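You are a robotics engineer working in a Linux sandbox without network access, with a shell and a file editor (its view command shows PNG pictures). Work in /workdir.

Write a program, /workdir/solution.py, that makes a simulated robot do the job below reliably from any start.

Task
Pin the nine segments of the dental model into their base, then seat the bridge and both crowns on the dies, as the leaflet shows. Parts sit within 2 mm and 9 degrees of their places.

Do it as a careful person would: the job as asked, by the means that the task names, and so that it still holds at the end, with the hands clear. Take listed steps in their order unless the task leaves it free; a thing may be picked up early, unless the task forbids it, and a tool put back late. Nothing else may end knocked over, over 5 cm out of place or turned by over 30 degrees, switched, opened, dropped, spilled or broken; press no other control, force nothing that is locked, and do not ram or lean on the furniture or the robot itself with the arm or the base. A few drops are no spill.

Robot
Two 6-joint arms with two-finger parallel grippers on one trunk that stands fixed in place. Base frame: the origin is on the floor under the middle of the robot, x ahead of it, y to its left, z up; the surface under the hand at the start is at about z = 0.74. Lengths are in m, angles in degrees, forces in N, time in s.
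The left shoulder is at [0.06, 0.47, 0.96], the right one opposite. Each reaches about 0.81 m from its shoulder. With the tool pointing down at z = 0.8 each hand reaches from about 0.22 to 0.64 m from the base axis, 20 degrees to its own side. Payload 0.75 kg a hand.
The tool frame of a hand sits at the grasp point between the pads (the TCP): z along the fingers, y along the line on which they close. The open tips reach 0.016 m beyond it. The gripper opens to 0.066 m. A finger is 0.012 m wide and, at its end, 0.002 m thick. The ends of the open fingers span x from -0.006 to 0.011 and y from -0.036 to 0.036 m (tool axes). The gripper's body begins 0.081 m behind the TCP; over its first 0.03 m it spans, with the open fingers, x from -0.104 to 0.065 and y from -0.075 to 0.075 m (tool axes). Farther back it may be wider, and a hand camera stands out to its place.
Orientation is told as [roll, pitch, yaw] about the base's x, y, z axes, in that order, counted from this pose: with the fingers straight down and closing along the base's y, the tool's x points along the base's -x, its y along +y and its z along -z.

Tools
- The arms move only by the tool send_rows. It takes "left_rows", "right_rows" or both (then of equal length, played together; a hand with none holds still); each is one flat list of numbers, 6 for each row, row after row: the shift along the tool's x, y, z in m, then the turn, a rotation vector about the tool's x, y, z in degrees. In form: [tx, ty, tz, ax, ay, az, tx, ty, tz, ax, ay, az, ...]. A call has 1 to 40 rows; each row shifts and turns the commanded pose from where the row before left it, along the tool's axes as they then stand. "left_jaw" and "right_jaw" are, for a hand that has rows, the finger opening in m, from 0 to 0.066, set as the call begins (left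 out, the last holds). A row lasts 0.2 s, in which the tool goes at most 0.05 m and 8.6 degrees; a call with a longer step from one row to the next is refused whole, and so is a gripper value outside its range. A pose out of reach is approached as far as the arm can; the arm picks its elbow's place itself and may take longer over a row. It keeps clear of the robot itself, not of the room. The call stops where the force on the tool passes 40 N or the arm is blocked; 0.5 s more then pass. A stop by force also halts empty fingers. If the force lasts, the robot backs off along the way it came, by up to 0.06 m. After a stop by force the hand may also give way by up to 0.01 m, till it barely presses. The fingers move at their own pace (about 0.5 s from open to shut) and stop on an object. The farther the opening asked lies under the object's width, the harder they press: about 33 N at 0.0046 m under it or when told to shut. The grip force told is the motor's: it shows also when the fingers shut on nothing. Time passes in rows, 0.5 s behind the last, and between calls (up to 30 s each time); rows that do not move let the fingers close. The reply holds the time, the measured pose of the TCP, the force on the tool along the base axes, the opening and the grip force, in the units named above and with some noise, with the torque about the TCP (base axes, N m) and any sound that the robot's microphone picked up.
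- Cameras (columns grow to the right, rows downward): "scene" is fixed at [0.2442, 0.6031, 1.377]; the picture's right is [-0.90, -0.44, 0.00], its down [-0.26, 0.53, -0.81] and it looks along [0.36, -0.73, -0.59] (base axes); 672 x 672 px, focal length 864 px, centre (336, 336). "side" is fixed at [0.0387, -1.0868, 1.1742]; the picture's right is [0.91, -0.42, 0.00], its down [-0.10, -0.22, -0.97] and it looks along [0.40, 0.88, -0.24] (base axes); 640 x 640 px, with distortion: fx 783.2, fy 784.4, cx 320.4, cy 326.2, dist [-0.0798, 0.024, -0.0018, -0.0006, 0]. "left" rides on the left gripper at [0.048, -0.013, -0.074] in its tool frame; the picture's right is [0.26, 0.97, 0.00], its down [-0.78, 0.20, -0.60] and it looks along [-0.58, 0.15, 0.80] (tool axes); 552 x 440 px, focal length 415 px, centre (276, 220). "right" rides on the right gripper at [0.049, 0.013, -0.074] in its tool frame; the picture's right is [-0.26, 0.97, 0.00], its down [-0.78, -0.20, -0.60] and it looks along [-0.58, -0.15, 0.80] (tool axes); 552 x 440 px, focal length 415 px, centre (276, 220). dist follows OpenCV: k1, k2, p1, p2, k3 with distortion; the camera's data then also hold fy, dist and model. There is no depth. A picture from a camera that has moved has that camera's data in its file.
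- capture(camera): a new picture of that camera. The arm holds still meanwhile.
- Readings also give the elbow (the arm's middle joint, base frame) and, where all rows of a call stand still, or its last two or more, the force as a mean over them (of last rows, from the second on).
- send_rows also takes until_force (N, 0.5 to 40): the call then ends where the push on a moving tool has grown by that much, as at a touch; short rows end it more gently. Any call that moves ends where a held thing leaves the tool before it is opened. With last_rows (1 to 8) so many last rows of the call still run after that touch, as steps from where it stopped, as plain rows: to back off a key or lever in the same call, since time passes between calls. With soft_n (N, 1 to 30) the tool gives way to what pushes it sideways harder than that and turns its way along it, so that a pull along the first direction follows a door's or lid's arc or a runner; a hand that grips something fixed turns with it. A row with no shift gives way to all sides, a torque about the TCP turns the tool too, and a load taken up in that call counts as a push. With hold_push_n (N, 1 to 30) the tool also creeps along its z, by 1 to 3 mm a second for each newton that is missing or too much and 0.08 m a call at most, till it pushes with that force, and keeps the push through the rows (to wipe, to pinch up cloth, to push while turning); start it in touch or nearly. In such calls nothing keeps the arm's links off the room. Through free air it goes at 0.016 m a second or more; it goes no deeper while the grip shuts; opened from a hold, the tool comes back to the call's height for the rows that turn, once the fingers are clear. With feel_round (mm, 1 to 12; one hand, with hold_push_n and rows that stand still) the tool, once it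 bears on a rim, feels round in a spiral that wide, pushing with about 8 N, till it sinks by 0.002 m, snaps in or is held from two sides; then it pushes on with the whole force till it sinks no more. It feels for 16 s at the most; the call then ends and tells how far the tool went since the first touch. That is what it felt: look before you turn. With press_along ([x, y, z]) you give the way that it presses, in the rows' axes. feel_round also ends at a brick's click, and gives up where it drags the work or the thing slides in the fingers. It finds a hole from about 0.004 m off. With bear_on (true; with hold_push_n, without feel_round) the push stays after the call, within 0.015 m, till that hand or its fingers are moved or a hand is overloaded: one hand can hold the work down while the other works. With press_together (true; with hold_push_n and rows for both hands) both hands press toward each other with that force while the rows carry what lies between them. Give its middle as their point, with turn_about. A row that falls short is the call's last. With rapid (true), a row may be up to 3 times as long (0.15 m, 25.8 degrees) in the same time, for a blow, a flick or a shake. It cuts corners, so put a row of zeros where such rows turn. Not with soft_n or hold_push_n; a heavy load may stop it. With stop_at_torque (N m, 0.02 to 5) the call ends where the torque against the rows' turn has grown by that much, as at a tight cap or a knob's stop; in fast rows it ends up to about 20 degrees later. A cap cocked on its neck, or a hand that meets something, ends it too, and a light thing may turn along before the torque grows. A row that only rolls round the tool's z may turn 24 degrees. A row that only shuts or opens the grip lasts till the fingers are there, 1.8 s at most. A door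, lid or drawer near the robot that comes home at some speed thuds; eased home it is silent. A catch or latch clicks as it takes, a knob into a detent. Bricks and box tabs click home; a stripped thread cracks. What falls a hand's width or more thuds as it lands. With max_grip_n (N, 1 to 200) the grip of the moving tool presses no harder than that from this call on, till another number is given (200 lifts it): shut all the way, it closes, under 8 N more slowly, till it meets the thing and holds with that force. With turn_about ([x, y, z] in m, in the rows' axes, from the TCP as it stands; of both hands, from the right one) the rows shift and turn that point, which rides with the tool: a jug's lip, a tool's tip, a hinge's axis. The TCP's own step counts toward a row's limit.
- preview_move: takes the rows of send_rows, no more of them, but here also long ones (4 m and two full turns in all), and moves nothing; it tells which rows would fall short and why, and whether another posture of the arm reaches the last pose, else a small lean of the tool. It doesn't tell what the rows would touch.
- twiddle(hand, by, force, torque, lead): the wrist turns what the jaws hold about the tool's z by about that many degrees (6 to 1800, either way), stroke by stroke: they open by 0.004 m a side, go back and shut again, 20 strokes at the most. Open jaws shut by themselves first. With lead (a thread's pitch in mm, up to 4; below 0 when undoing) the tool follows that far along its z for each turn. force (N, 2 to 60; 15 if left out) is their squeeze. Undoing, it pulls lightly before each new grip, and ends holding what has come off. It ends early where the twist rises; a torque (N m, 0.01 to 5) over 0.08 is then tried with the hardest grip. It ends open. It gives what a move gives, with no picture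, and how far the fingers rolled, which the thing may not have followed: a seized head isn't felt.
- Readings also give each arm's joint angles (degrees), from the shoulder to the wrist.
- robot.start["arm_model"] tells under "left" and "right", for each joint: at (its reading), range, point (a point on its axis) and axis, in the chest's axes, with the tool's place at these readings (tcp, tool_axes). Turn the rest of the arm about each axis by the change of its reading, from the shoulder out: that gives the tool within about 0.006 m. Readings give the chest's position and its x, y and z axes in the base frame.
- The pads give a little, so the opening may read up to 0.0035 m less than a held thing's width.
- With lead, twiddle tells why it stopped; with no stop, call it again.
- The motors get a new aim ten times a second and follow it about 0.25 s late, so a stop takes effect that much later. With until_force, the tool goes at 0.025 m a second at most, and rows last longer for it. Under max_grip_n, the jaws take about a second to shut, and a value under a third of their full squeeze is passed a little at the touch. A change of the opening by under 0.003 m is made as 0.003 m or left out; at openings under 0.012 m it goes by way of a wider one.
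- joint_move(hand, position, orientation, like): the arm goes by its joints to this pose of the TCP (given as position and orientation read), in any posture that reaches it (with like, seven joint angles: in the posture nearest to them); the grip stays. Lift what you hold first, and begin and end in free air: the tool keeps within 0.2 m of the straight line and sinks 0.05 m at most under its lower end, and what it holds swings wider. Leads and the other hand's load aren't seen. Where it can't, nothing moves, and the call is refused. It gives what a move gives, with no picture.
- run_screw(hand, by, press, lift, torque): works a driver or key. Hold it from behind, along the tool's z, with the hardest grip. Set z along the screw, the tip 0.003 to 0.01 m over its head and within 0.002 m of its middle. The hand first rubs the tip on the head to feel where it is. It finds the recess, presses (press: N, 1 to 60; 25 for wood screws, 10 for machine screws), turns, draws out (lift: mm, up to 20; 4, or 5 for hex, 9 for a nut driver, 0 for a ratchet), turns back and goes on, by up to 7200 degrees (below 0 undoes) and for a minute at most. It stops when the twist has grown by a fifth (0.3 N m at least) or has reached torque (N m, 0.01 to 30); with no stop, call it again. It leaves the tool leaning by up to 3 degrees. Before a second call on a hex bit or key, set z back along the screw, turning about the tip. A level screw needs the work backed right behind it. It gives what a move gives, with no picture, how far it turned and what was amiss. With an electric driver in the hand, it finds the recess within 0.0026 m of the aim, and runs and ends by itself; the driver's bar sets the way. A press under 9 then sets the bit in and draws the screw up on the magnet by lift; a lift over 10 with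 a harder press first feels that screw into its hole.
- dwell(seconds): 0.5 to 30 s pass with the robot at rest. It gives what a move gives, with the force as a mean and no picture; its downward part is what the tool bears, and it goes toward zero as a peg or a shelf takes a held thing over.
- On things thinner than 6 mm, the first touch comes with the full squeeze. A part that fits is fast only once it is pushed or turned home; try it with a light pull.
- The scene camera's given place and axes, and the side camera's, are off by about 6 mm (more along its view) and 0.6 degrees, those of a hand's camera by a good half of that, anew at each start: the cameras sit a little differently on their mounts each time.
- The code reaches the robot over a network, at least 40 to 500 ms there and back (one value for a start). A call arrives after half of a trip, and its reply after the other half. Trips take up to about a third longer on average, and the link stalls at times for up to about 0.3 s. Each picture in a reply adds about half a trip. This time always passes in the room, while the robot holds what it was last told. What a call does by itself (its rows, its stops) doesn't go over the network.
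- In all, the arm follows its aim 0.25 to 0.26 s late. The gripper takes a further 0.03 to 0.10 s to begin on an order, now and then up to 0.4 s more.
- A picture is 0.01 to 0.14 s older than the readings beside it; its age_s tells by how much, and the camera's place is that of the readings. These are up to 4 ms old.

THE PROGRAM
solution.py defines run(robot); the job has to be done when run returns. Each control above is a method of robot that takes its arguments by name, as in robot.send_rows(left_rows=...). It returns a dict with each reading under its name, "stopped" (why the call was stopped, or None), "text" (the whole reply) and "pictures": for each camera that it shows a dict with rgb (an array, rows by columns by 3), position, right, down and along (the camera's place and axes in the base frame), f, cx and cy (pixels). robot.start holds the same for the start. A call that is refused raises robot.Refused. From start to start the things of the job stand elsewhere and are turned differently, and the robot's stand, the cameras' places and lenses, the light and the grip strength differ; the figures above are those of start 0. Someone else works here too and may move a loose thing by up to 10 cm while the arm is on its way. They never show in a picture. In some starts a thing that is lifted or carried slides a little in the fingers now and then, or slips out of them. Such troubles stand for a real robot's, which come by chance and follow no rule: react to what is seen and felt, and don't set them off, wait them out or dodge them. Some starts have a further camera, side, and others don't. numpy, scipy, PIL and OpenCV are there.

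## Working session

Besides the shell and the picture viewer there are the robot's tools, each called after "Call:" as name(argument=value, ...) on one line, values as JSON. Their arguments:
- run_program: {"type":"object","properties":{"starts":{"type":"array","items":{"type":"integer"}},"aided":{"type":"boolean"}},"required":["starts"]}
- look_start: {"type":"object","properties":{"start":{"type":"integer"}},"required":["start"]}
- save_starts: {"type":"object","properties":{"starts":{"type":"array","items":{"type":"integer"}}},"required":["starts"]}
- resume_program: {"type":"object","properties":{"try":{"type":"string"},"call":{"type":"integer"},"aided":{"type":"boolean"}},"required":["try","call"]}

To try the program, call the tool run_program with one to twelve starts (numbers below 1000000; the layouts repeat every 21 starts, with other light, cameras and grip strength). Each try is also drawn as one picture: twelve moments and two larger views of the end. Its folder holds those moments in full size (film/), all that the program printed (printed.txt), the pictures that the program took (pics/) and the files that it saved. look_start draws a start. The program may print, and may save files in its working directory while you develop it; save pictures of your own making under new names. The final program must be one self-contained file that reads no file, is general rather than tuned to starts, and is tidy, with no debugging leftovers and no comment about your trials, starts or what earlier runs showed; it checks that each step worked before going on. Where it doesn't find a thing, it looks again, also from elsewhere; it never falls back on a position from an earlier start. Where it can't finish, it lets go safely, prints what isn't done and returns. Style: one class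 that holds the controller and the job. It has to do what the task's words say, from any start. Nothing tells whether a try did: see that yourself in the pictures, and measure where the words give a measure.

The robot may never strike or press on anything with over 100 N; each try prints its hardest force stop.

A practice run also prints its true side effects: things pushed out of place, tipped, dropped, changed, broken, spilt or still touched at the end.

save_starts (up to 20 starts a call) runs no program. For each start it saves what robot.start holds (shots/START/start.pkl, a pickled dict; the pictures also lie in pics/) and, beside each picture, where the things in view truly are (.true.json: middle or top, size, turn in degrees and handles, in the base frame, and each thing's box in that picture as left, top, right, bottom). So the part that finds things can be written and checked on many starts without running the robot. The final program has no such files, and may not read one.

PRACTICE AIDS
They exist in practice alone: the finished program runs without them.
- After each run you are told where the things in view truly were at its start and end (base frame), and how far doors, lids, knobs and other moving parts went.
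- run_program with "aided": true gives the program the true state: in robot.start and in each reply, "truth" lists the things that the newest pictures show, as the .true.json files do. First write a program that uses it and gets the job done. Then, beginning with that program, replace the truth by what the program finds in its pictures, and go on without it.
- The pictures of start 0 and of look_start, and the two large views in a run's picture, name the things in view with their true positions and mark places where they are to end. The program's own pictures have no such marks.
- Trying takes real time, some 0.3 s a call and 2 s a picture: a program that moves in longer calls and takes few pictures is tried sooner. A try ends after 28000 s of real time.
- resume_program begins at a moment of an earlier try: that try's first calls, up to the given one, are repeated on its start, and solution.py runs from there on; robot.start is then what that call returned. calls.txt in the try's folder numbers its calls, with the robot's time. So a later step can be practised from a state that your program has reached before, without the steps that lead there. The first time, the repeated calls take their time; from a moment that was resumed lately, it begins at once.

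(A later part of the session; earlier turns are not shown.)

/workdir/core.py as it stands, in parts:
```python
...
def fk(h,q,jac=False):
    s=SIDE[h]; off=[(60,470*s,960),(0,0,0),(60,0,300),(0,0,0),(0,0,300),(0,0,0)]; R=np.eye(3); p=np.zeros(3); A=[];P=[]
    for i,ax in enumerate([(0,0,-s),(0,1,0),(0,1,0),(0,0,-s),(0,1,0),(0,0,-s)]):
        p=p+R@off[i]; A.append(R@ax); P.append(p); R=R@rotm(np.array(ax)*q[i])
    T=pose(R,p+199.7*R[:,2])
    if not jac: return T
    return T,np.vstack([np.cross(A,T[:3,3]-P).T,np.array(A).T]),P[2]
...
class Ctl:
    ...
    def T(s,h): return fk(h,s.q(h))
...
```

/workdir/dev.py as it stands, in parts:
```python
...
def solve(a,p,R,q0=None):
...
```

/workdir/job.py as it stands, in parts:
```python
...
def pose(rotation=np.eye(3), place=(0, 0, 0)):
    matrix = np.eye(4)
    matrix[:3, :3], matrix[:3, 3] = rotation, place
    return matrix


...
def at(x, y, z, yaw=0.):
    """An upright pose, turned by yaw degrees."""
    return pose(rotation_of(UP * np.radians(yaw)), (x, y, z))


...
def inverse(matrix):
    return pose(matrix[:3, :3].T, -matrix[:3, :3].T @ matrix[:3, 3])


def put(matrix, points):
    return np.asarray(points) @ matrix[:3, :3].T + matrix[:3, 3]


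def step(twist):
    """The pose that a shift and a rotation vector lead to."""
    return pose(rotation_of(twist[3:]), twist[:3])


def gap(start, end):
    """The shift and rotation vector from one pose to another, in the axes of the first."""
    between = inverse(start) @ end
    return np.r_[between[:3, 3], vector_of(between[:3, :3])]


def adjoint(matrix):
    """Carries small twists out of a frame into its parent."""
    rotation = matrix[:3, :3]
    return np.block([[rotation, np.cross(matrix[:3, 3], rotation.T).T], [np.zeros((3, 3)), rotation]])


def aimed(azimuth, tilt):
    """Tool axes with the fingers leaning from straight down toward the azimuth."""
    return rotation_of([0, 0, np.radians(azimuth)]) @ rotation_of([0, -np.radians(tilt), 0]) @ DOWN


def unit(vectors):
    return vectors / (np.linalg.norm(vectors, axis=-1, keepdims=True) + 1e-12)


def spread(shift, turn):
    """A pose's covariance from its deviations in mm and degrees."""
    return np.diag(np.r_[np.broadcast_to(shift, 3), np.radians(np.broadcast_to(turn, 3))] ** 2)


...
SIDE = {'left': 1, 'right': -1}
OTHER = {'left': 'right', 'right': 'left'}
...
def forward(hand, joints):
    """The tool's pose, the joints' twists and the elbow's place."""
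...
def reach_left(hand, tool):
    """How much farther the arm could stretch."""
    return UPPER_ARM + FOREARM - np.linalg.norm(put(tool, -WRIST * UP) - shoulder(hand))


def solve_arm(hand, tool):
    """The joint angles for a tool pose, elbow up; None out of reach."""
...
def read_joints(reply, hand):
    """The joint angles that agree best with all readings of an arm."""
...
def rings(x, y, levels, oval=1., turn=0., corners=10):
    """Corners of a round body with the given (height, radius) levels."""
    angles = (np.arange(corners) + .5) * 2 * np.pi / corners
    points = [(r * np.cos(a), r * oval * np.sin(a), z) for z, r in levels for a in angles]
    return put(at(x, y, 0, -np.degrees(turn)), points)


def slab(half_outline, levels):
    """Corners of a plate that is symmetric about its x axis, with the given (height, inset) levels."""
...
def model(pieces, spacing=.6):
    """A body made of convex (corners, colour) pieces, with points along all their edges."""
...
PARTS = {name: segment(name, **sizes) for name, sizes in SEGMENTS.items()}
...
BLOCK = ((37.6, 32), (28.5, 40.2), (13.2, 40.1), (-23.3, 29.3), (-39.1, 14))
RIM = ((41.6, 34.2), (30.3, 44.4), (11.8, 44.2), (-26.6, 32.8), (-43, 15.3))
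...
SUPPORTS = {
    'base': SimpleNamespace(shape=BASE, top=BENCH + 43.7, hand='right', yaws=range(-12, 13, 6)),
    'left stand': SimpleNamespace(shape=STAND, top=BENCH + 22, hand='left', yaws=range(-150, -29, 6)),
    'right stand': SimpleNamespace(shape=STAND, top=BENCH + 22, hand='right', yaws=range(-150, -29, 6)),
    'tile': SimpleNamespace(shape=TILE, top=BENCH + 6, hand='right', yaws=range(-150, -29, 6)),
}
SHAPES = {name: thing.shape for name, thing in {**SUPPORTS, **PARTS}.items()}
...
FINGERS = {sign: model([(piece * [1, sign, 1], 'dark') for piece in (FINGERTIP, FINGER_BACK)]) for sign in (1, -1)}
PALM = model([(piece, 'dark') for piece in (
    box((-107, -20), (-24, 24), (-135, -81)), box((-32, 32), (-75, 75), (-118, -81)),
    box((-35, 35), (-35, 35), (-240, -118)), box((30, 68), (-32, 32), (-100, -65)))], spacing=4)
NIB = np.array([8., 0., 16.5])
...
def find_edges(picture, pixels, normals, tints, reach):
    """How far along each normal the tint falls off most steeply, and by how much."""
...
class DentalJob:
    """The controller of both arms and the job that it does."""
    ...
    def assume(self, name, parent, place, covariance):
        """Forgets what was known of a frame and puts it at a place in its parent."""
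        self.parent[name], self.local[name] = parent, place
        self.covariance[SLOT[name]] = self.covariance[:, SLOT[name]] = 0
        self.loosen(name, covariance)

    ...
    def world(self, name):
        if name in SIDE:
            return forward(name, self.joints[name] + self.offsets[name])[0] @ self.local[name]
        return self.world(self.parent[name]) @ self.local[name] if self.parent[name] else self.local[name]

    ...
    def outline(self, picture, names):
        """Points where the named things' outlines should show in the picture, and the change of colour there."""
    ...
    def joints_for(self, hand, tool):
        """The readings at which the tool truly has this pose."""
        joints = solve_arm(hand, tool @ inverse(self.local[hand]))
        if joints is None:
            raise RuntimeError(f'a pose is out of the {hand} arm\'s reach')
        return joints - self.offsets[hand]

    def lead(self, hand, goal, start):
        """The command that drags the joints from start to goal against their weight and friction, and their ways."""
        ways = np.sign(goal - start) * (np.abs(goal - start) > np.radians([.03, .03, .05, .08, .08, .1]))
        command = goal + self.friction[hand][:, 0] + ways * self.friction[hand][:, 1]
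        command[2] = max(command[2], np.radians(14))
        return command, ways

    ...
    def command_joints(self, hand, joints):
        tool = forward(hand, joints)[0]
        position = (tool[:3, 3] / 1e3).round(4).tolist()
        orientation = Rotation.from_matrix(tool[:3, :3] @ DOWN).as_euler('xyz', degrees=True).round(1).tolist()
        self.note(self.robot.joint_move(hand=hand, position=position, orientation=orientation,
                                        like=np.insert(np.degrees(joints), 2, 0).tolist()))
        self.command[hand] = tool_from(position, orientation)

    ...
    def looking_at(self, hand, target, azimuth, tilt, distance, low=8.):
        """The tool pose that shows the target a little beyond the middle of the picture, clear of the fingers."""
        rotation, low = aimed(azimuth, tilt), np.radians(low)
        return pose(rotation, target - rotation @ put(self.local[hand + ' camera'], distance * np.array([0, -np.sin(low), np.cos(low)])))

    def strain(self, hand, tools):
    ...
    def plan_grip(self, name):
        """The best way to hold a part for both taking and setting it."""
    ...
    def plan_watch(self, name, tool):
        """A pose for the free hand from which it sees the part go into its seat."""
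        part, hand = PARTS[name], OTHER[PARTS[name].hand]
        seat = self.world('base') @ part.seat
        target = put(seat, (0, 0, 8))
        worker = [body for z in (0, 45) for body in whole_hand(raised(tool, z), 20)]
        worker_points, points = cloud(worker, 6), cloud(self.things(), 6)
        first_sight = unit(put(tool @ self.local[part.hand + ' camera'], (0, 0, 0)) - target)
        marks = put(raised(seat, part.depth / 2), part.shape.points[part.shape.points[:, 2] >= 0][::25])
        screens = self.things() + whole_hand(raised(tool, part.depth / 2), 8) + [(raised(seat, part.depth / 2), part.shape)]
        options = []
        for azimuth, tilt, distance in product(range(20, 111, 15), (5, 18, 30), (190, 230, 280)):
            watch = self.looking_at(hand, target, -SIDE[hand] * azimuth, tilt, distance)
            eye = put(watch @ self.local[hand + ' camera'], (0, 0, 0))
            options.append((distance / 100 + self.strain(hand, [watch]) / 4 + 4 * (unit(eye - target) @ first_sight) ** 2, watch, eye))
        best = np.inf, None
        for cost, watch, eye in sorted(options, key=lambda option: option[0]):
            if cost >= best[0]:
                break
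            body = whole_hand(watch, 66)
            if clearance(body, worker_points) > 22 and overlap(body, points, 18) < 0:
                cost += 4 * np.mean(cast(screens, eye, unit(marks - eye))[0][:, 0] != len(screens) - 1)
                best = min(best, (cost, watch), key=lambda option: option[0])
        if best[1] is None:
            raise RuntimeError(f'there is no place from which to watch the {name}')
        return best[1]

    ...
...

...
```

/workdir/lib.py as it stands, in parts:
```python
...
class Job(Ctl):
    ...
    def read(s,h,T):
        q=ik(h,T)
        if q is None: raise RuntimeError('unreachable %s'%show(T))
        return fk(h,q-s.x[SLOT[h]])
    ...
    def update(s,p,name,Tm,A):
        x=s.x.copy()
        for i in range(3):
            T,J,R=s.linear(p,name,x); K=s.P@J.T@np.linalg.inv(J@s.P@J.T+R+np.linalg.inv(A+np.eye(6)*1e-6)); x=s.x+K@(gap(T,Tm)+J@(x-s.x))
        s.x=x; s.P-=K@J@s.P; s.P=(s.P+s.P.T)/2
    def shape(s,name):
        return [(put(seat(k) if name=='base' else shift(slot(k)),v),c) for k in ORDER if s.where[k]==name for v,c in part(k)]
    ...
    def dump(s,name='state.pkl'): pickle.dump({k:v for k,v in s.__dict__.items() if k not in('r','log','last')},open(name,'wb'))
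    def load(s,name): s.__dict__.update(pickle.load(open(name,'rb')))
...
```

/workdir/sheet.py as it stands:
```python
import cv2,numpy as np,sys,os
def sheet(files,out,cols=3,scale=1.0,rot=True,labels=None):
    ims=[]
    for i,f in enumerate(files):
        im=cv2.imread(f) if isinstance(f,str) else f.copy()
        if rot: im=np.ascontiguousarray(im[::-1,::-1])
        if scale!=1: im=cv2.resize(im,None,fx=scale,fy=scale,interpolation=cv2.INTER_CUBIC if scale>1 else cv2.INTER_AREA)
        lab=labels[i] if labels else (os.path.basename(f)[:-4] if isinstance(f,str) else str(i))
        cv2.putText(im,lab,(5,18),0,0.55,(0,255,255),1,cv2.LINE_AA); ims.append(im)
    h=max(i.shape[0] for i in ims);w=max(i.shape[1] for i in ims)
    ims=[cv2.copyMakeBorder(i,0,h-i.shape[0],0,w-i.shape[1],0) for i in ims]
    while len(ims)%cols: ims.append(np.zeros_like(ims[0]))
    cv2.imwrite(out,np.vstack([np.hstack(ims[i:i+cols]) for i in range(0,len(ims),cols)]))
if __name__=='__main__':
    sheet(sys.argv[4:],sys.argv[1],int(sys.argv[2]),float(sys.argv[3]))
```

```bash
        return best[1]

    # --------------------------------------------------------------------------------------------- the work

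    def lookout(self, hand, number=0):
        """Poses high over a hand's side of the bench."""
        x, y, azimuth = ((500, 210, -5), (520, 90, 25), (450, 300, -20), (600, 200, 15))[number]
        return self.looking_at(hand, np.array([x, y * SIDE[hand], BENCH]), -SIDE[hand] * azimuth, -5, 420, low=3)

    def find(self, name, hand=None, first=0):
        """Looks for a support from one lookout after another."""
        hand = hand or SUPPORTS[name].hand
        for number in np.roll(range(4), -first):
            self.travel(hand, self.lookout(hand, number), 66)
            if self.spot(name, self.capture(hand)):
                return
        raise RuntimeError(f'the {name} is not to be seen')

    def prepare(self):
        """Calibrates the hand cameras on the fingers and the arms on the base, and finds all things."""
        for hand in SIDE:
            rest = pose(aimed(0, 0), (270, 220 * SIDE[hand], 920))
            self.command_joints(hand, self.lead(hand, self.joints_for(hand, rest), self.joints[hand])[0])
            self.set_jaws(hand, 30)
            if not self.observe(hand, self.capture(hand)):
                raise RuntimeError(f'the {hand} camera does not show the fingers')
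        self.find('base', first=1)
        for hand in ('right', 'left'):
            for azimuth, tilt, distance in ((25, 5, 260), (70, 25, 160), (20, 22, 160)):
                self.travel(hand, self.looking_at(hand, self.world('base')[:3, 3], -SIDE[hand] * azimuth, tilt, distance), 66)
                self.observe('base', self.capture(hand))
            for name, support in SUPPORTS.items():
                if name != 'base' and support.hand == hand:
                    self.find(name)

    def take(self, name):
        """Picks a part from its support. Returns the grip's plan."""
        hand, support = PARTS[name].hand, self.parent[name]
        plan = self.plan_grip(name)
        self.loosen(support, spread((1.5, 1.5, 0), (0, 0, 1)))
        self.travel(hand, raised(self.world(name) @ plan.grip, 30) @ at(0, 0, -25), 50)
        if not self.observe(support, self.capture(hand)):
            raise RuntimeError(f'the {support} is not where it was')
        plan = self.plan_grip(name)
        self.glide(hand, raised(self.world(name) @ plan.grip, 16), opening=plan.wide)
        self.observe(support, self.capture(hand))
        for _ in range(5):
            goal = self.world(name) @ plan.grip
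            self.stroke(hand, goal, raised(goal, 10))
            self.observe(support, self.capture(hand))
            miss = put(inverse(self.world(name)) @ self.world(hand), NIB) - put(plan.grip, NIB)
            print('   grip miss', miss)
            if np.linalg.norm(miss * [1, 1, 1.3]) < .9:
                break
        self.set_jaws(hand, 0, rows=6, max_grip_n=18)
        print('   width', self.opening(hand), plan.width)
        self.hand_over(name, hand)
        self.loosen(name, spread(.7, 3))
        start = self.world(hand)
        self.glide(hand, raised(start, 2), raised(start, PARTS[name].depth + 4), raised(start, 30), pace=5)
        if not self.observe(name, self.capture(hand)):
            raise RuntimeError(f'the {name} is not in the hand')
        return plan

    def look_at_seat(self, name):
        """Measures a part and the base with both cameras. Returns the part's twist from its seat."""
        pictures = [self.capture(hand) for hand in (PARTS[name].hand, OTHER[PARTS[name].hand])]
        self.observe('base', pictures[1])
        self.observe('base', pictures[0])
        self.observe(name, *pictures)
        miss = gap(self.world('base') @ PARTS[name].seat, self.world(name))
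        print('   at seat', miss[:3], np.degrees(miss[3:]))
        return miss

    def tool_over_seat(self, name, height, aside=0.):
        """The tool pose that holds a part over its seat, a little away from the part before it."""
        part = PARTS[name]
        away = -np.sign(part.seat[1, 3]) * aside * (0 < len(self.done) < len(SEGMENTS))
        return self.world('base') @ part.seat @ at(away, 0, height) @ inverse(self.local[name])

    def set_down(self, name, plan):
        part, hand = PARTS[name], PARTS[name].hand
        self.travel(OTHER[hand], self.plan_watch(name, self.tool_over_seat(name, 0)), 66)
        self.travel(hand, self.tool_over_seat(name, part.depth + 18, 3))
        self.loosen(name, spread(.3, 1.5))
        self.look_at_seat(name)
        hover = part.depth + 2
        for _ in range(5):
            self.stroke(hand, self.tool_over_seat(name, hover, .4), self.tool_over_seat(name, hover + 10, 1.5))
            self.loosen(name, spread(.15, .7))
            self.look_at_seat(name)
            miss = gap(self.tool_over_seat(name, hover, .4) @ self.local[name], self.world(name))
            if np.hypot(*put(step(miss), (0, 0, -part.depth * bool(part.pins)))[:2]) < .7:
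                break
        height = gap(self.world('base') @ part.seat, self.world(name))[2]
        self.advance(hand, UP * (max(plan.release, .5) - height))
        self.loosen(name, spread(.7, 3))
        self.look_at_seat(name)
        self.set_jaws(hand, plan.loose)
        self.hand_over(name, 'base')
        start = self.world(hand)
        self.glide(hand, raised(start, 2), raised(start, 14), raised(start, 30), pace=6)
        self.assume(name, 'base', part.seat, spread((.7, .7, 3), 3))
        pictures = [self.capture(each) for each in (hand, OTHER[hand])]
        for picture in pictures:
            self.parent[name] = None
            kept, self.local[name] = self.local[name], self.world('base') @ self.local[name]
            self.observe('base', picture)
            self.parent[name], self.local[name] = 'base', kept
        self.assume(name, 'base', part.seat, spread((.7, .7, 3), 3))
        share = self.observe(name, *pictures)
        miss = gap(part.seat, self.local[name])
        print('   SEATED', name, share, miss[:3], np.degrees(miss[3:]))
        self.assume(name, 'base', part.seat, spread(.15, .5))
        self.done.append(name)

    def run(self):
        self.prepare()
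        for name in PARTS:
            idle = OTHER[PARTS[name].hand]
            if np.linalg.norm(self.world(idle)[:2, 3] - self.world('base')[:2, 3]) < 80:
                self.travel(idle, self.lookout(idle), 66)
            self.set_down(name, self.take(name))


def run(robot):
    DentalJob(robot).run()
E
time python3 -c "import job"
```

```text
0 [('right', 415, (440, 552), 276.0, ''), ('left', 415, (440, 552), 276.0, '')] | 1 [('right', 415, (440, 552), 276.0, ''), ('left', 415, (440, 552), 276.0, '')] | 2 [('right', 415, (440, 552), 276.0, ''), ('left', 415, (440, 552), 276.0, '')] | 3 [('right', 415, (440, 552), 276.0, ''), ('left', 415, (440, 552), 276.0, '')] | 4 [('right', 415, (440, 552), 276.0, ''), ('left', 415, (440, 552), 276.0, '')] | 5 [('right', 415, (440, 552), 276.0, ''), ('left', 415, (440, 552), 276.0, '')] | ['stopped', 'text', 't', 'left_position', 'left_orientation', 'left_wrist_force', 'left_moment', 'left_grip_width', 'left_grasp_force', 'left_joint angles', 'left_elbow', 'right_position', 'right_orientation', 'right_wrist_force', 'right_moment', 'right_grip_width', 'right_grasp_force', 'right_joint angles', 'right_elbow', 'chest position', 'chest axes', 'pictures', 'arm_model'] ['position', 'right', 'down', 'along', 'f', 'cx', 'cy', 'age_s', 'rgb']
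real	0m1.397s
user	0m1.155s
sys	0m0.169s
```

```bash
cd /workdir
cat > dv.py <<'E'
import pickle,json,glob,time,sys,os
from job import *
np.set_printoptions(precision=2,suppress=True,linewidth=200)
def truth(L): return {(('left stand' if t['centre'][1]>0 else 'right stand') if t['name']=='die stand' else 'tile' if t['name']=='mixing tile' else t['name']):t for t in L}
def things(n):
    t={}
    for f in glob.glob(f'/workdir/shots/{n}/pics/*.true.json'): t.update(truth(json.load(open(f))['things']))
    return t
def offline(n=0): return DentalJob(SimpleNamespace(start=pickle.load(open(f'/workdir/shots/{n}/start.pkl','rb'))))
def furnish(j,t):
    j.assume('base',None,at(540,-30,783.7),spread(1,1))
    for k in ('left stand','right stand','tile'): j.assume(k,None,at(t[k]['centre'][0]*1e3,t[k]['centre'][1]*1e3,SUPPORTS[k].top,t[k]['yaw']),spread(1,1))
    for k,p in PARTS.items(): j.assume(k,p.support,p.slot,spread(.2,.5))
def angles(T):
    z=T[:3,2]; return round(np.degrees(np.arctan2(z[1],z[0]))),round(np.degrees(np.arccos(-z[2])))
def show(T): return np.r_[T[:3,3],Rotation.from_matrix(T[:3,:3]).as_euler('xyz',degrees=True)]
def draw(p,k=2):
    im=cv2.resize(p.image[...,::-1].astype(np.uint8),None,fx=k,fy=k,interpolation=cv2.INTER_CUBIC)
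    for o,m,f in getattr(p,'all_marks',[]) or ([p.marks] if hasattr(p,'marks') else []):
        for (u,v),ok in zip(o.pixels,(f>10)&(np.abs(m)<1)): cv2.circle(im,(int(((u+.5)*k-.5)*8),int(((v+.5)*k-.5)*8)),5,(0,255,0) if ok else (0,0,255),-1,cv2.LINE_AA,3)
    return im
def picture(shot,hand): return SimpleNamespace(hand=hand,camera=hand+' camera',image=shot['rgb'].astype(np.float32),focal=shot['f'],centre=np.array([shot['cx'],shot['cy']])-.5,size=np.array(shot['rgb'].shape[1::-1]))
E
cat > tplan.py <<'E'
from dv import *
R={k:[] for k in PARTS}; t0=time.time()
for n in map(int,sys.argv[1:]) if sys.argv[1:] else range(21):
    j=offline(n); furnish(j,things(n))
    for k,p in PARTS.items():
        try:
            g=j.plan_grip(k); S=j.world('base')@p.seat; a,t=angles(g.grip); hold=put(g.grip,NIB)
            s='%d/%d x%.0f r%.1f s%.0f m%.0f'%(a%360,t,hold[0],g.release,g.skew,min(reach_left(p.hand,x@g.grip) for x in (S,j.world(k))))
            w=j.plan_watch(k,S@g.grip); h=OTHER[p.hand]; e=put(w@j.local[h+' camera'],(0,0,0))-S[:3,3]; s+=' w%d/%d/%.0f'%(*angles(w),np.linalg.norm(e))
        except RuntimeError as e: s='FAIL '+str(e)[:20]
        R[k].append(s); j.assume(k,'base',p.seat,spread(.1,.1))
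for k,v in R.items(): print(k,'|',' | '.join(v))
print(time.time()-t0)
E
python3 - <<'E'
from dv import *
import core
j=offline(0); q=j.joints['right']; print(np.degrees(q-core.read_joints(j.reply,'right')), np.abs(forward('right',q)[0]-core.fk('right',q)).max(), solve_arm('right',forward('right',q)[0])-q)
print({k:len(s.points) for k,s in SHAPES.items()},len(PALM.points),len(FINGERS[1].points))
E
python3 tplan.py 0 1 5 9 14 19
```

```text
[0. 0. 0. 0. 0. 0.] 0.0 [ 0. -0. -0. -0.  0.  0.]
{'base': 2230, 'left stand': 694, 'right stand': 694, 'tile': 688, 'front teeth segment': 3716, 'canine segment': 1063, 'purple die': 1005, 'premolar segment': 1724, 'bare ridge segment': 690, 'blue die': 1082, 'red die': 1080, 'green die': 1098, 'back molar segment': 1388, 'silver bridge': 1488, 'gold crown': 528, 'white crown': 528} 344 879
front teeth segment | 70/45 x-4 r0.0 s3 m32 w110/30/234 | 25/40 x14 r0.0 s1 m46 w50/30/234 | 35/40 x14 r0.0 s2 m45 w80/30/234 | 70/45 x-4 r0.0 s3 m32 w110/30/234 | 70/45 x-4 r0.0 s3 m32 w110/30/234 | 25/40 x14 r0.0 s1 m46 w50/30/234
canine segment | 70/40 x0 r7.1 s2 m51 w95/30/234 | 95/35 x0 r8.2 s2 m53 w110/30/234 | 70/40 x0 r7.1 s2 m51 w95/30/234 | 70/40 x0 r7.1 s2 m51 w110/30/234 | 70/40 x0 r7.1 s2 m51 w110/30/234 | 95/35 x0 r8.2 s2 m53 w110/30/234
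purple die | 30/30 x-0 r5.0 s1 m50 w-95/30/284 | 30/30 x-0 r5.0 s1 m50 w-95/30/284 | 30/30 x-0 r5.0 s1 m50 w-95/30/284 | 30/30 x-0 r5.0 s1 m50 w-95/30/284 | 30/30 x-0 r5.0 s1 m50 w-95/30/284 | 30/30 x-0 r5.0 s1 m50 w-95/30/284
premolar segment | 180/35 x4 r0.0 s1 m57 w-95/30/284 | 180/35 x4 r0.0 s1 m57 w-95/30/284 | 180/35 x4 r0.0 s1 m57 w-95/30/284 | 180/35 x4 r0.0 s1 m57 w-95/30/284 | 180/35 x4 r0.0 s1 m57 w-95/30/284 | 180/35 x4 r0.0 s1 m57 w-95/30/284
bare ridge segment | 0/45 x0 r1.0 s0 m29 w-95/30/284 | 0/45 x0 r1.0 s0 m29 w-95/30/284 | 0/45 x0 r1.0 s0 m29 w-95/30/284 | 0/45 x0 r1.0 s0 m29 w-95/30/284 | 0/45 x0 r1.0 s0 m29 w-95/30/284 | 0/45 x0 r1.0 s0 m29 w-95/30/284
blue die | 195/35 x0 r1.0 s1 m45 w-95/30/284 | 195/35 x0 r1.0 s1 m45 w-95/30/284 | 195/35 x0 r1.0 s1 m45 w-95/30/284 | 195/35 x0 r1.0 s1 m45 w-95/30/284 | 195/35 x0 r1.0 s1 m45 w-95/30/284 | 195/35 x0 r1.0 s1 m45 w-95/30/284
red die | 330/45 x0 r0.0 s1 m38 w95/30/194 | FAIL there is no way to h | 330/45 x0 r0.0 s1 m38 w95/30/234 | 330/45 x0 r0.0 s1 m38 w95/30/234 | 330/45 x0 r0.0 s1 m38 w95/30/234 | 330/45 x0 r0.0 s1 m38 w95/30/234
green die | FAIL there is no way to h | 140/35 x1 r0.6 s2 m36 w95/30/234 | 120/35 x1 r3.3 s1 m31 w95/30/234 | 90/50 x1 r2.9 s0 m28 w65/30/194 | 135/35 x1 r1.2 s0 m31 w95/30/234 | 145/40 x1 r0.8 s1 m49 w95/30/234
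back molar segment | 35/35 x-2 r0.6 s0 m75 w-95/30/284 | 35/35 x-2 r0.6 s0 m75 w-95/30/284 | 35/35 x-2 r0.6 s0 m75 w-95/30/284 | 35/35 x-2 r0.6 s0 m75 w-95/30/284 | 35/35 x-2 r0.6 s0 m75 w-95/30/284 | 35/35 x-2 r0.6 s0 m75 w-95/30/284
silver bridge | 25/30 x8 r0.9 s0 m47 w-95/30/234 | 20/35 x8 r0.0 s0 m52 w-95/30/234 | 20/35 x8 r0.0 s0 m52 w-95/30/234 | 20/30 x8 r0.3 s0 m41 w-95/30/234 | 25/30 x8 r0.9 s0 m47 w-95/30/234 | 20/35 x8 r0.0 s0 m52 w-95/30/234
gold crown | 185/35 x-0 r0.0 s1 m33 w-95/30/234 | 205/35 x-0 r0.7 s1 m50 w-95/30/234 | 205/35 x-0 r0.7 s1 m50 w-95/30/234 | 195/35 x0 r0.0 s1 m43 w-95/30/234 | 175/40 x-0 r0.0 s1 m34 w-95/30/234 | 175/40 x-0 r0.0 s1 m34 w-95/30/234
white crown | 190/40 x-0 r0.0 s0 m31 w-95/30/234 | 200/40 x0 r0.7 s1 m48 w-80/30/234 | 200/40 x0 r0.7 s1 m48 w-80/30/234 | 200/40 x0 r0.7 s1 m48 w-80/30/234 | 175/45 x-0 r0.0 s1 m21 w-95/30/234 | FAIL there is no way to h
56.922184228897095
```

```bash
cd /workdir && sed -i 's/product(range(20, 111, 15), (5, 18, 30), (190, 230, 280))/product(range(20, 81, 15), (5, 18, 30), (190, 230, 280))/' job.py && cat > wrap.py <<'E'
"""dev wrapper: logs, dumps of every observe, checkpoints"""
import traceback,shutil
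from dv import *
class Proxy:
    def __init__(s,robot): s.r=robot; s.n=0; s.start=robot.start; s.Refused=robot.Refused; s.log=[]
    def __getattr__(s,k):
        def call(**kw):
            s.n+=1; r=getattr(s.r,k)(**kw); s.log.append((s.n,k,kw,{a:b for a,b in r.items() if a not in('pictures',)}))
            odd={a:b for a,b in r.items() if b and not(a in('text','t','pictures','truth') or a.startswith(('left_','right_','chest')))}
            if odd: print('  !!',s.n,k,str(odd)[:200])
            return r
        return call
def state(j): return pickle.dumps({k:({a:b for a,b in v.items() if a not in('pictures','arm_model','truth')} if k=='reply' else v) for k,v in j.__dict__.items() if k!='robot'})
class Dev(DentalJob):
    quiet=False
    def capture(s,hand):
        p=super().capture(hand); p.n=s.robot.n; p.all_marks=[]; return p
    def observe(s,name,*P,**kw):
        os.makedirs('obs',exist_ok=True); s.k=getattr(s,'k',0)+1; st=state(s); t=time.process_time()
        cam=P[0].camera; A=inverse(s.world(cam))@s.world(name); r=super().observe(name,*P,**kw); e=gap(A,inverse(s.world(cam))@s.world(name))
        pickle.dump((st,name,[(p.n,p.hand) for p in P],kw),open('obs/%03d.pkl'%s.k,'wb'))
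        for p in P:
            if hasattr(p,'marks'): p.all_marks.append(p.marks); del p.marks
            p.all_marks=p.all_marks[-2:]; cv2.imwrite('obs/d%03d.jpg'%p.n,draw(p),[1,85])
        print('  o%d c%s %s %s%.2f/%d'%(s.k,'+'.join(str(p.n)+p.hand[0] for p in P),name.split()[0],'' if r else 'FAIL ',*s.share),e[:3].round(1),np.degrees(e[3:]).round(1),'%.1fs'%(time.process_time()-t),file=s.out,flush=True)
        return r
    def checkpoint(s,tag):
        open('ck_%s.pkl'%tag,'wb').write(state(s)); print('==',tag,'call',s.robot.n,'t',s.reply['t'])
    def take(s,name,*a,**kw):
        s.checkpoint(name.split()[0]); return super().take(name,*a,**kw)
    @property
    def out(s): return sys.stdout
def go(robot,cls=Dev,resume=None,main=None):
    R=Proxy(robot); shutil.copy('/workdir/job.py','job_used.py')
    if resume:
        j=cls.__new__(cls); j.__dict__.update(pickle.load(open(resume[0],'rb'))); j.robot=R; R.n=resume[1]
    else: j=cls(R)
    real=sys.stdout; sys.stdout=open('full.txt','w',1)
    try: (main or cls.run)(j)
    except Exception: traceback.print_exc(file=sys.stdout)
    sys.stdout=real; pickle.dump(R.log,open('calls.pkl','wb')); open('ck_end.pkl','wb').write(state(j))
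    print(''.join(open('full.txt').readlines()[-3:])[-400:])
def load(run,k):
    st,name,P,kw=pickle.load(open(glob.glob(f'/workdir/runs/{run}*/obs/{k:03d}.pkl')[0],'rb')); j=DentalJob.__new__(DentalJob); j.__dict__.update(pickle.loads(st))
    return j,name,[picture(dict(rgb=cv2.imread(glob.glob(f'/workdir/runs/{run}*/pics/{n:03d}_{h}.png')[0])[...,::-1],f=415,cx=276,cy=220),h) for n,h in P]
E
cat > solution.py <<'E'
import sys; sys.path.insert(0,'/workdir')
from wrap import *
def run(robot): go(robot)
E
head -5 runs/018_start0/calls.txt | cut -c1-150; sed -n 48,52p runs/018_start0/calls.txt | cut -c1-120; python3 -c "
import pickle;print(pickle.load(open('/workdir/shots/0/start.pkl','rb'))['pictures']['left']['f'])"
```

```text
1 1.9 s joint_move
2 3.2 s joint_move
3 4.6 s send_rows
4 4.7 s capture
5 8.2 s send_rows
48 56.4 s capture
49 57.5 s send_rows
50 58.5 s send_rows
51 59.5 s send_rows
52 60.5 s send_rows
415.4
```

Call:
run_program(starts=[5], aided=true)

```text
start 5: the program ran to its end; ended at 27 s after 18 calls; force stops 0; side effects: none; picture: runs/020_start5/film.png
truly, at the start (base frame, m): front teeth segment middle [0.399, 0.18, 0.768], turned -53.0 degrees; canine segment middle [0.425, 0.142, 0.768], turned -53.0 degrees; premolar segment middle [0.378, -0.136, 0.768], turned -81.0 degrees; blue die middle [0.396, -0.244, 0.767], turned -81.0 degrees; green die middle [0.445, 0.114, 0.767], turned -53.0 degrees; purple die middle [0.384, -0.171, 0.767], turned -81.0 degrees; bare ridge segment middle [0.401, -0.277, 0.763], turned -81.0 degrees; red die middle [0.367, 0.217, 0.767], turned -53.0 degrees; back molar segment middle [0.39, -0.207, 0.767], turned -81.0 degrees; gold crown middle [0.533, -0.115, 0.75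], turned -124.0 degrees; white crown middle [0.483, -0.19, 0.75], turned -124.0 degrees; silver bridge middle [0.508, -0.153, 0.75], turned -34.0 degrees; die stand middle [0.406, 0.166, 0.751], turned -53.0 degrees; die stand middle [0.39, -0.207, 0.751], turned -81.0 degrees; mixing tile middle [0.508, -0.153, 0.743], turned -124.0 degrees
truly, at the end (base frame, m): front teeth segment middle [0.399, 0.18, 0.768], turned -53.0 degrees; canine segment middle [0.425, 0.142, 0.768], turned -53.0 degrees; premolar segment middle [0.378, -0.136, 0.768], turned -81.0 degrees; blue die middle [0.396, -0.244, 0.767], turned -81.0 degrees; green die middle [0.445, 0.114, 0.767], turned -53.0 degrees; purple die middle [0.384, -0.171, 0.767], turned -81.0 degrees; bare ridge segment middle [0.401, -0.277, 0.763], turned -81.0 degrees; red die middle [0.367, 0.217, 0.767], turned -53.0 degrees; back molar segment middle [0.39, -0.207, 0.767], turned -81.0 degrees; gold crown middle [0.533, -0.115, 0.75], turned -124.0 degrees; white crown middle [0.483, -0.19, 0.75], turned -124.0 degrees; silver bridge middle [0.508, -0.153, 0.75], turned -34.0 degrees; die stand middle [0.406, 0.166, 0.751], turned -53.0 degrees; die stand middle [0.39, -0.207, 0.751], turned -81.0 degrees; mixing tile middle [0.508, -0.153, 0.743], turned -124.0 degrees
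  File "/workdir/job.py", line 680, in joints_for
    raise RuntimeError(f'a pose is out of the {hand} arm\'s reach')
RuntimeError: a pose is out of the left arm's reach
```

```bash
cd /workdir && cat runs/020_start5/full.txt; python3 sheet.py tmp/a.png 3 0.6 runs/020_start5/obs/d*.jpg
```

```text
  !! 2 send_rows {"left joints allow a turn about the tool's z of": [220.0, -120.0]}
  o1 c3l left 0.90/265 [-1.1 -0.2 -1.6] [0.3 0.4 0. ] 0.1s
  !! 5 send_rows {"right joints allow a turn about the tool's z of": [120.0, -220.0]}
  o2 c6r right 0.84/262 [ 2.5 -3.3  3.8] [ 0.1  0.2 -0.4] 0.1s
  !! 7 send_rows {"right joints allow a turn about the tool's z of": [150.0, -190.0]}
  o3 c8r base 0.94/232 [-2.6  0.6  9.8] [-2.8 -3.   1.4] 0.2s
  !! 9 send_rows {"right joints allow a turn about the tool's z of": [150.0, -190.0]}
  o4 c10r base 0.95/360 [ 0.6  5.1 -1.5] [-0.4  0.2 -0.3] 0.2s
  !! 11 send_rows {"right joints allow a turn about the tool's z of": [210.0, -130.0]}
  o5 c12r base 0.67/360 [ 2.1 -4.2 -4.3] [-0.4 -0.2 -0.6] 0.2s
  !! 13 send_rows {"right joints allow a turn about the tool's z of": [140.0, -210.0]}
  o6 c14r base 0.78/428 [-1.5  2.2 -0.8] [-0.   0.   0.6] 0.2s
  !! 15 send_rows {"right joints allow a turn about the tool's z of": [120.0, -220.0]}
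  o7 c16r right FAIL 0.25/330 [0. 0. 0.] [0. 0. 0.] 0.3s
  o8 c16r right 0.97/417 [-0.4  0.5 -1. ] [ 0.2  0.  -2.5] 0.3s
  !! 17 send_rows {"right joints allow a turn about the tool's z of": [120.0, -220.0]}
  o9 c18r tile 0.89/207 [ 0.8  1.5 -1.1] [-0.1 -0.2  2.5] 0.2s
Traceback (most recent call last):
  File "/workdir/wrap.py", line 39, in go
    try: (main or cls.run)(j)
         ~~~~~~~~~~~~~~~~~^^^
  File "/workdir/job.py", line 973, in run
    self.prepare()
    ~~~~~~~~~~~~^^
  File "/workdir/job.py", line 885, in prepare
    self.travel(hand, self.looking_at(hand, self.world('base')[:3, 3], -SIDE[hand] * azimuth, tilt, distance), 66)
    ~~~~~~~~~~~^^^^^^^^^^^^^^^^^^^^^^^^^^^^^^^^^^^^^^^^^^^^^^^^^^^^^^^^^^^^^^^^^^^^^^^^^^^^^^^^^^^^^^^^^^^^^^^^^^^
  File "/workdir/job.py", line 773, in travel
    self.glide(hand, *stops, tool, opening=opening)
    ~~~~~~~~~~^^^^^^^^^^^^^^^^^^^^^^^^^^^^^^^^^^^^^
  File "/workdir/job.py", line 751, in glide
    goal = self.joints_for(hand, tool)
  File "/workdir/job.py", line 680, in joints_for
    raise RuntimeError(f'a pose is out of the {hand} arm\'s reach')
RuntimeError: a pose is out of the left arm's reach
```

View /workdir/tmp/a.png

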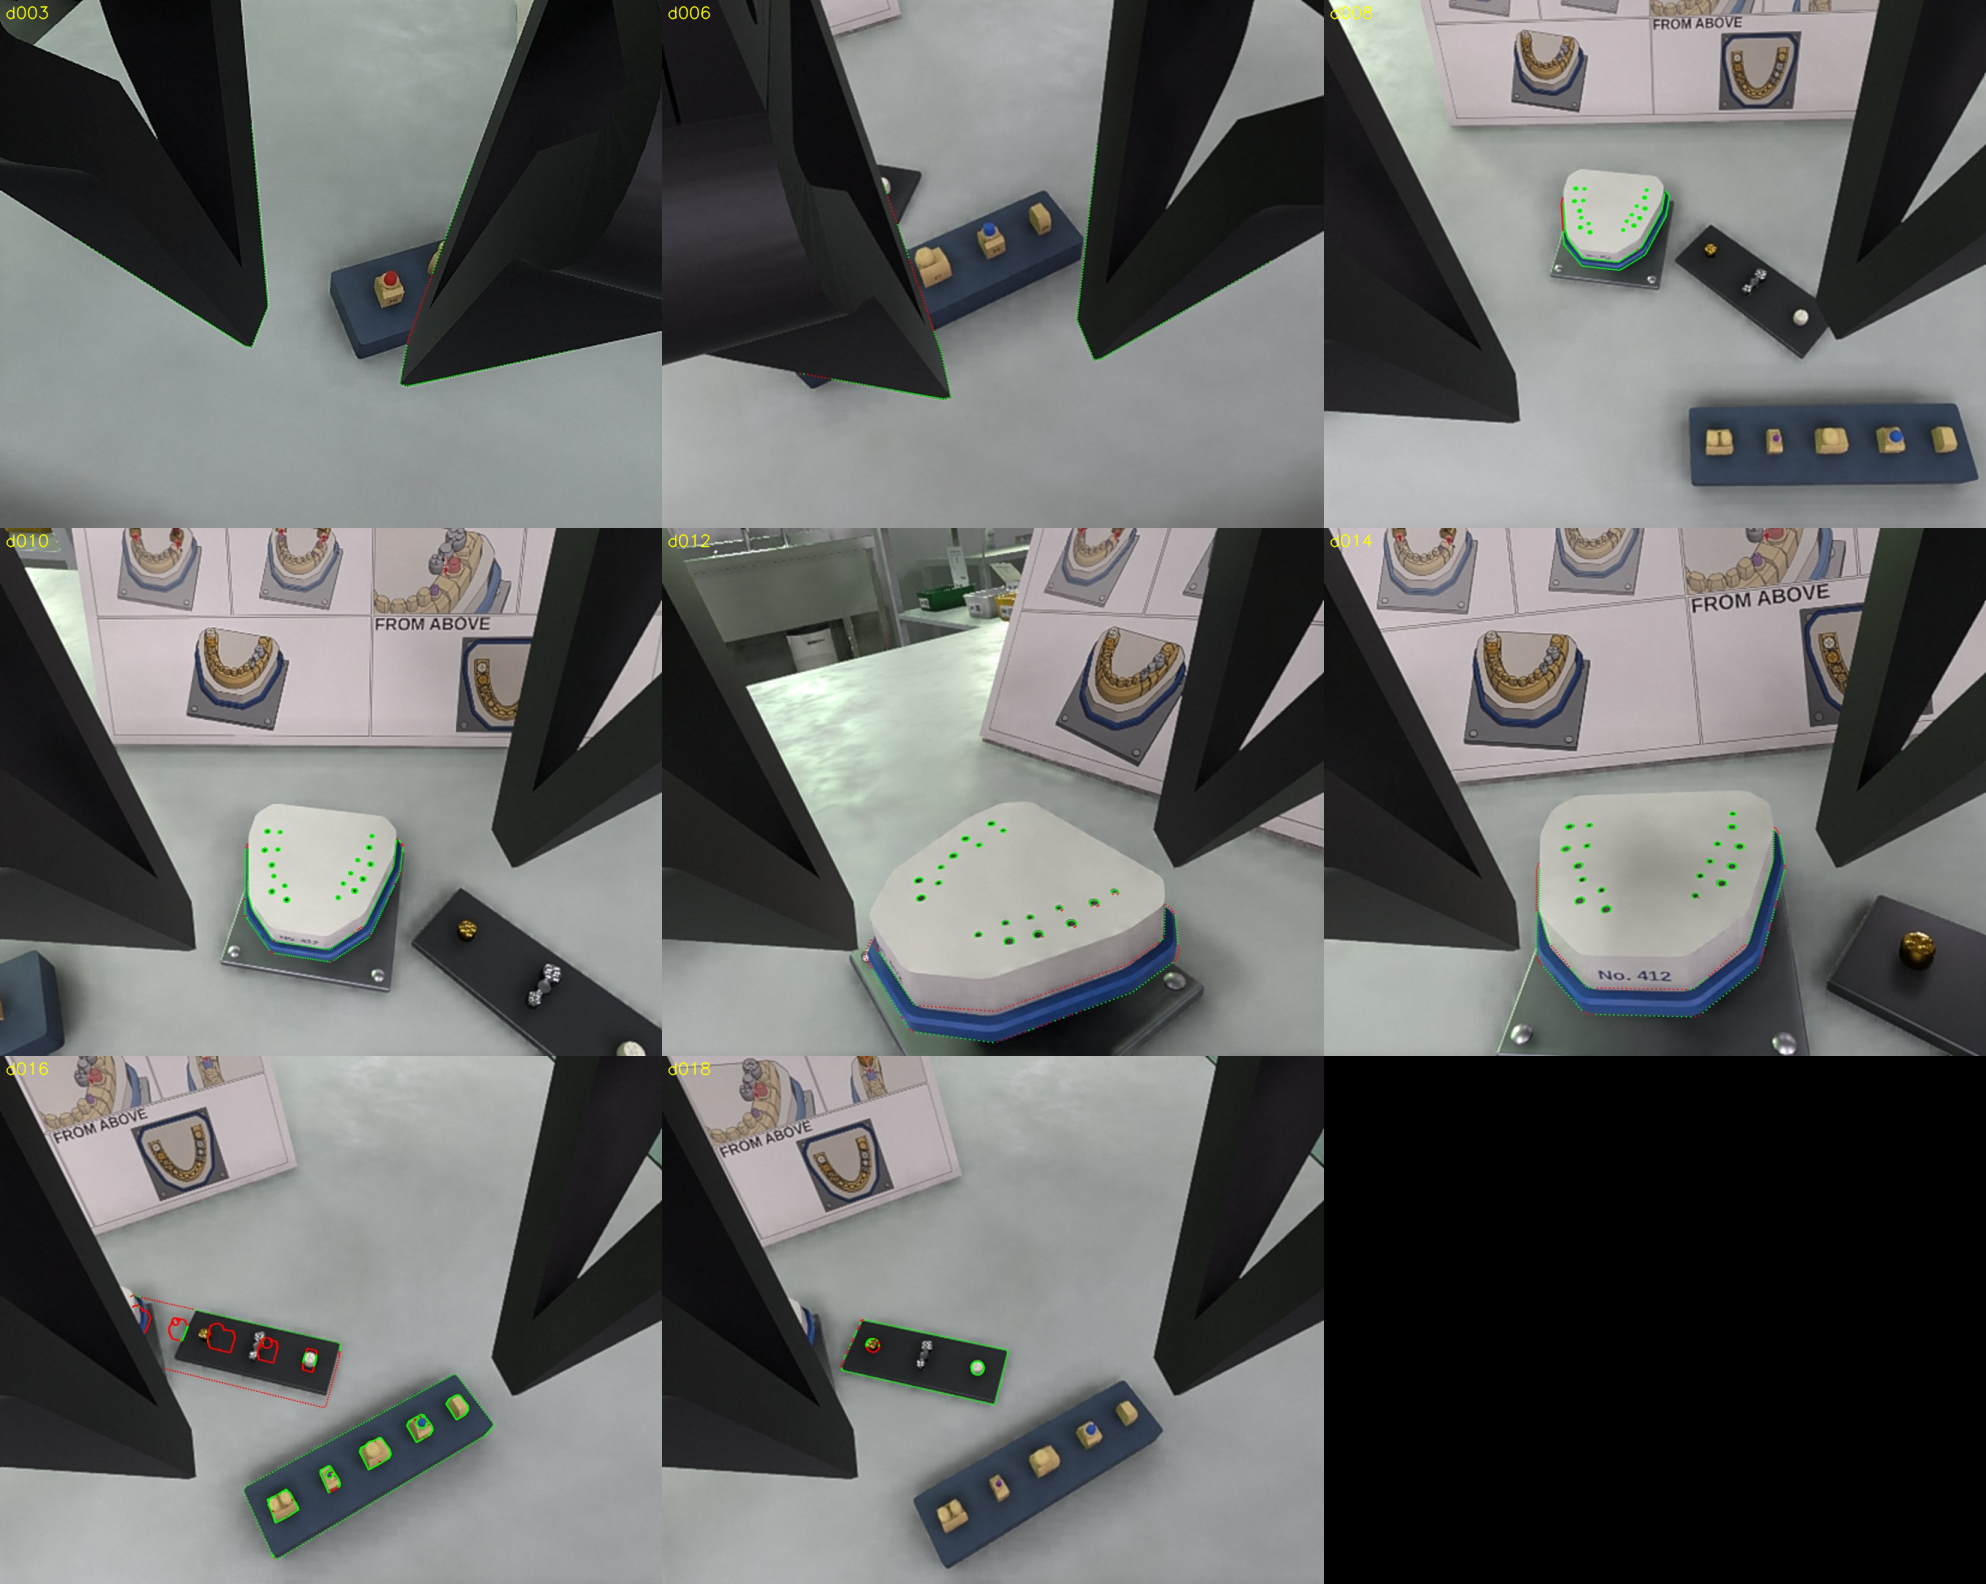

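```bash
cd /workdir && python3 - <<'E'
import re
s=open('job.py').read()
s=s.replace('''        rotation, low = aimed(azimuth, tilt), np.radians(low)
        return pose(rotation, target - rotation @ put(self.local[hand + ' camera'], distance * np.array([0, -np.sin(low), np.cos(low)])))
''','''        ahead = put(self.local[hand + ' camera'], distance * np.array([0, -np.sin(np.radians(low)), np.cos(np.radians(low))]))
        tools = [pose(rotation, target - rotation @ ahead) for rotation in (aimed(azimuth, lean) for lean in range(tilt, 46, 3))]
        return next((tool for tool in tools if reach_left(hand, tool) > 25), tools[-1])
''')
s=s.replace('''            rest = pose(aimed(0, 0), (270, 220 * SIDE[hand], 920))
            self.command_joints(hand, self.lead(hand, self.joints_for(hand, rest), self.joints[hand])[0])
''','''            self.command_joints(hand, self.lead(hand, self.joints_for(hand, self.lookout(hand)), self.joints[hand])[0])
''')
s=s.replace("((25, 5, 260), (70, 25, 160), (20, 22, 160))","((35, 5, 260), (70, 25, 170), (20, 22, 170))")
open('job.py','w').write(s)
s=open('wrap.py').read()
s=s.replace("('left_','right_','chest')","('left','right','chest')")
open('wrap.py','w').write(s)
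E
cat > refit.py <<'E'
"""bundle-adjust model parameters: views = [(job,picture)], build(x)->model, frame name"""
from dv import *
import job
def refit(views,name,build,x0,sd,free,reaches=(4,3,2,2,1.5,1.5),bias=.3):
    x=np.array(x0,float); sd=np.array(sd,float); n=len(x)
    for reach in reaches:
        M=build(x); SHAPES[name]=M; A=np.diag(1/sd**2); b=(x0-x)/sd**2; store=[]; G=[]
        C=np.vstack([s.corners for s in M.solids]); own=np.concatenate([[i]*len(s.corners) for i,s in enumerate(M.solids)])
        dC=np.array([(np.vstack([s.corners for s in build(x+d*1e-3,True)])-C)/1e-3 for d in np.eye(n)])
        # each edge sample = mix of two corners
        mix=np.zeros((len(M.points),len(C)))
        for i,(p,r,o) in enumerate(zip(M.points,M.runs,M.owners)):
            idx=np.flatnonzero(own==o); u=unit(r); t=(C[idx]-p)@u; on=np.linalg.norm(C[idx]-p-t[:,None]*u,axis=1)<1e-5; a,c=idx[on&(t<0)][0],idx[on&(t>0)][0]; ta,tc=(C[a]-p)@u,(C[c]-p)@u; mix[i,a]=tc/(tc-ta); mix[i,c]=-ta/(tc-ta)
        from scipy.spatial import cKDTree; tree=cKDTree(M.points)
        for j,p in views:
            o=j.outline(p,[name]); W=j.world(name); m,f=find_edges(p,o.pixels,o.normals,o.tints,reach); p.marks=o,m,f
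            w=o.weights*(f>10)/(1+(m/(.3*reach+.1))**2)**2/.25; i=tree.query(put(inverse(W),o.points))[1]
            Js=np.einsum('nk,pnk->np',o.slopes[:,:3]@W[:3,:3],np.einsum('nc,pck->pnk',mix[i],dC)); Jp=np.c_[o.slopes@adjoint(W),np.ones(len(m))]
            B=Jp.T@(Jp*w[:,None])+np.diag(np.r_[1/np.diag(free),1/bias**2]); K=np.linalg.solve(B,(Jp*w[:,None]).T); R=(Js*w[:,None]).T-(Js*w[:,None]).T@Jp@K
            A+=R@Js; b+=R@m; store.append((K,Js,m)); G.append(o.weights@((f>10)&(abs(m)<1))/o.weights.sum())
        d=np.linalg.solve(A,b); x+=d
        for (j,p),(K,Js,m) in zip(views,store): j.local[name]=j.local[name]@step((K@(m-Js@d))[:6])
        print(reach,'good %.3f'%np.mean(G),'min %.2f'%min(G))
    return x,np.sqrt(np.diag(np.linalg.inv(A)))
def pieces(P,quick): return [SimpleNamespace(corners=c) for c,_ in P] if quick else model(P)
E
cat > fitb.py <<'E'
from refit import *
from wrap import load
V=[]
for spec in sys.argv[1:]:
    run,ks=spec.split(':')
    for k in ks.split(','):
        j,name,P=load(run,int(k)); j.observe(name,*P); V.append((j,P[0]))
H=np.array([put(p.seat,(*pin,0))[:2] for p in PARTS.values() for pin in p.pins])
def build(x,quick=False):
    h=x[28:].reshape(-1,2)
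    return pieces([(slab(x[:10].reshape(5,2),((x[20],x[23]),(x[21],0),(x[22],x[24]))),'blue'),(slab(x[10:20].reshape(5,2),((0,0),(x[20],x[25]))),'pale')]+[(rings(*c,((-.2,x[26+i%2]),(.03,x[26+i%2])),corners=12),'dark') for i,c in enumerate(h)],quick)
x0=np.r_[np.ravel(RIM),np.ravel(BLOCK),-12.5,-15.2,-19,1.5,.5,-.3,1.35,1,H.ravel()]
x,e=refit(V,'base',build,x0,np.r_[np.ones(20)*.7,np.ones(6),.3,.3,np.full(36,.04)],spread(10,5))
print(x[:10].round(1).tolist(),x[10:20].round(1).tolist(),x[20:28].round(2),e[:28],(x[28:]-H.ravel()),sep='\n')
from sheet import sheet
sheet([draw(p)[:500,150:950] for j,p in V[1:7]],'tmp/a.png',3,.8)
E
python3 fitb.py 020:3,4,5,6
```

```text
Traceback (most recent call last):
  File "/workdir/fitb.py", line 7, in <module>
    j,name,P=load(run,int(k)); j.observe(name,*P); V.append((j,P[0]))
             ~~~~^^^^^^^^^^^^
  File "/workdir/wrap.py", line 45, in load
    return j,name,[picture(dict(rgb=cv2.imread(glob.glob(f'/workdir/runs/{run}*/pics/{n:03d}_{h}.png')[0])[...,::-1],f=415,cx=276,cy=220),h) for n,h in P]
                                               ~~~~~~~~~~~~~~~~~~~~~~~~~~~~~~~~~~~~~~~~~~~~~~~~~~~~~~~^^^
IndexError: list index out of range
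```

```bash
cd /workdir && ls runs/020_start5/pics; cat runs/020_start5/calls.txt | head -8; cat runs/020_start5/pics/*6_right.json | head -c 600
```

```text
000_left.json
000_left.png
000_right.json
000_right.png
000_scene.json
000_scene.png
000_side.json
000_side.png
003_left.json
003_left.png
007_right.json
007_right.png
009_right.json
009_right.png
012_right.json
012_right.png
014_right.json
014_right.png
017_right.json
017_right.png
019_right.json
019_right.png
022_right.json
022_right.png
1 2.0 s joint_move
2 3.5 s send_rows
3 3.8 s capture
4 5.6 s joint_move
5 7.2 s send_rows
6 7.5 s capture
7 9.7 s send_rows
8 10.0 s capturecat: 'runs/020_start5/pics/*6_right.json': No such file or directory
```

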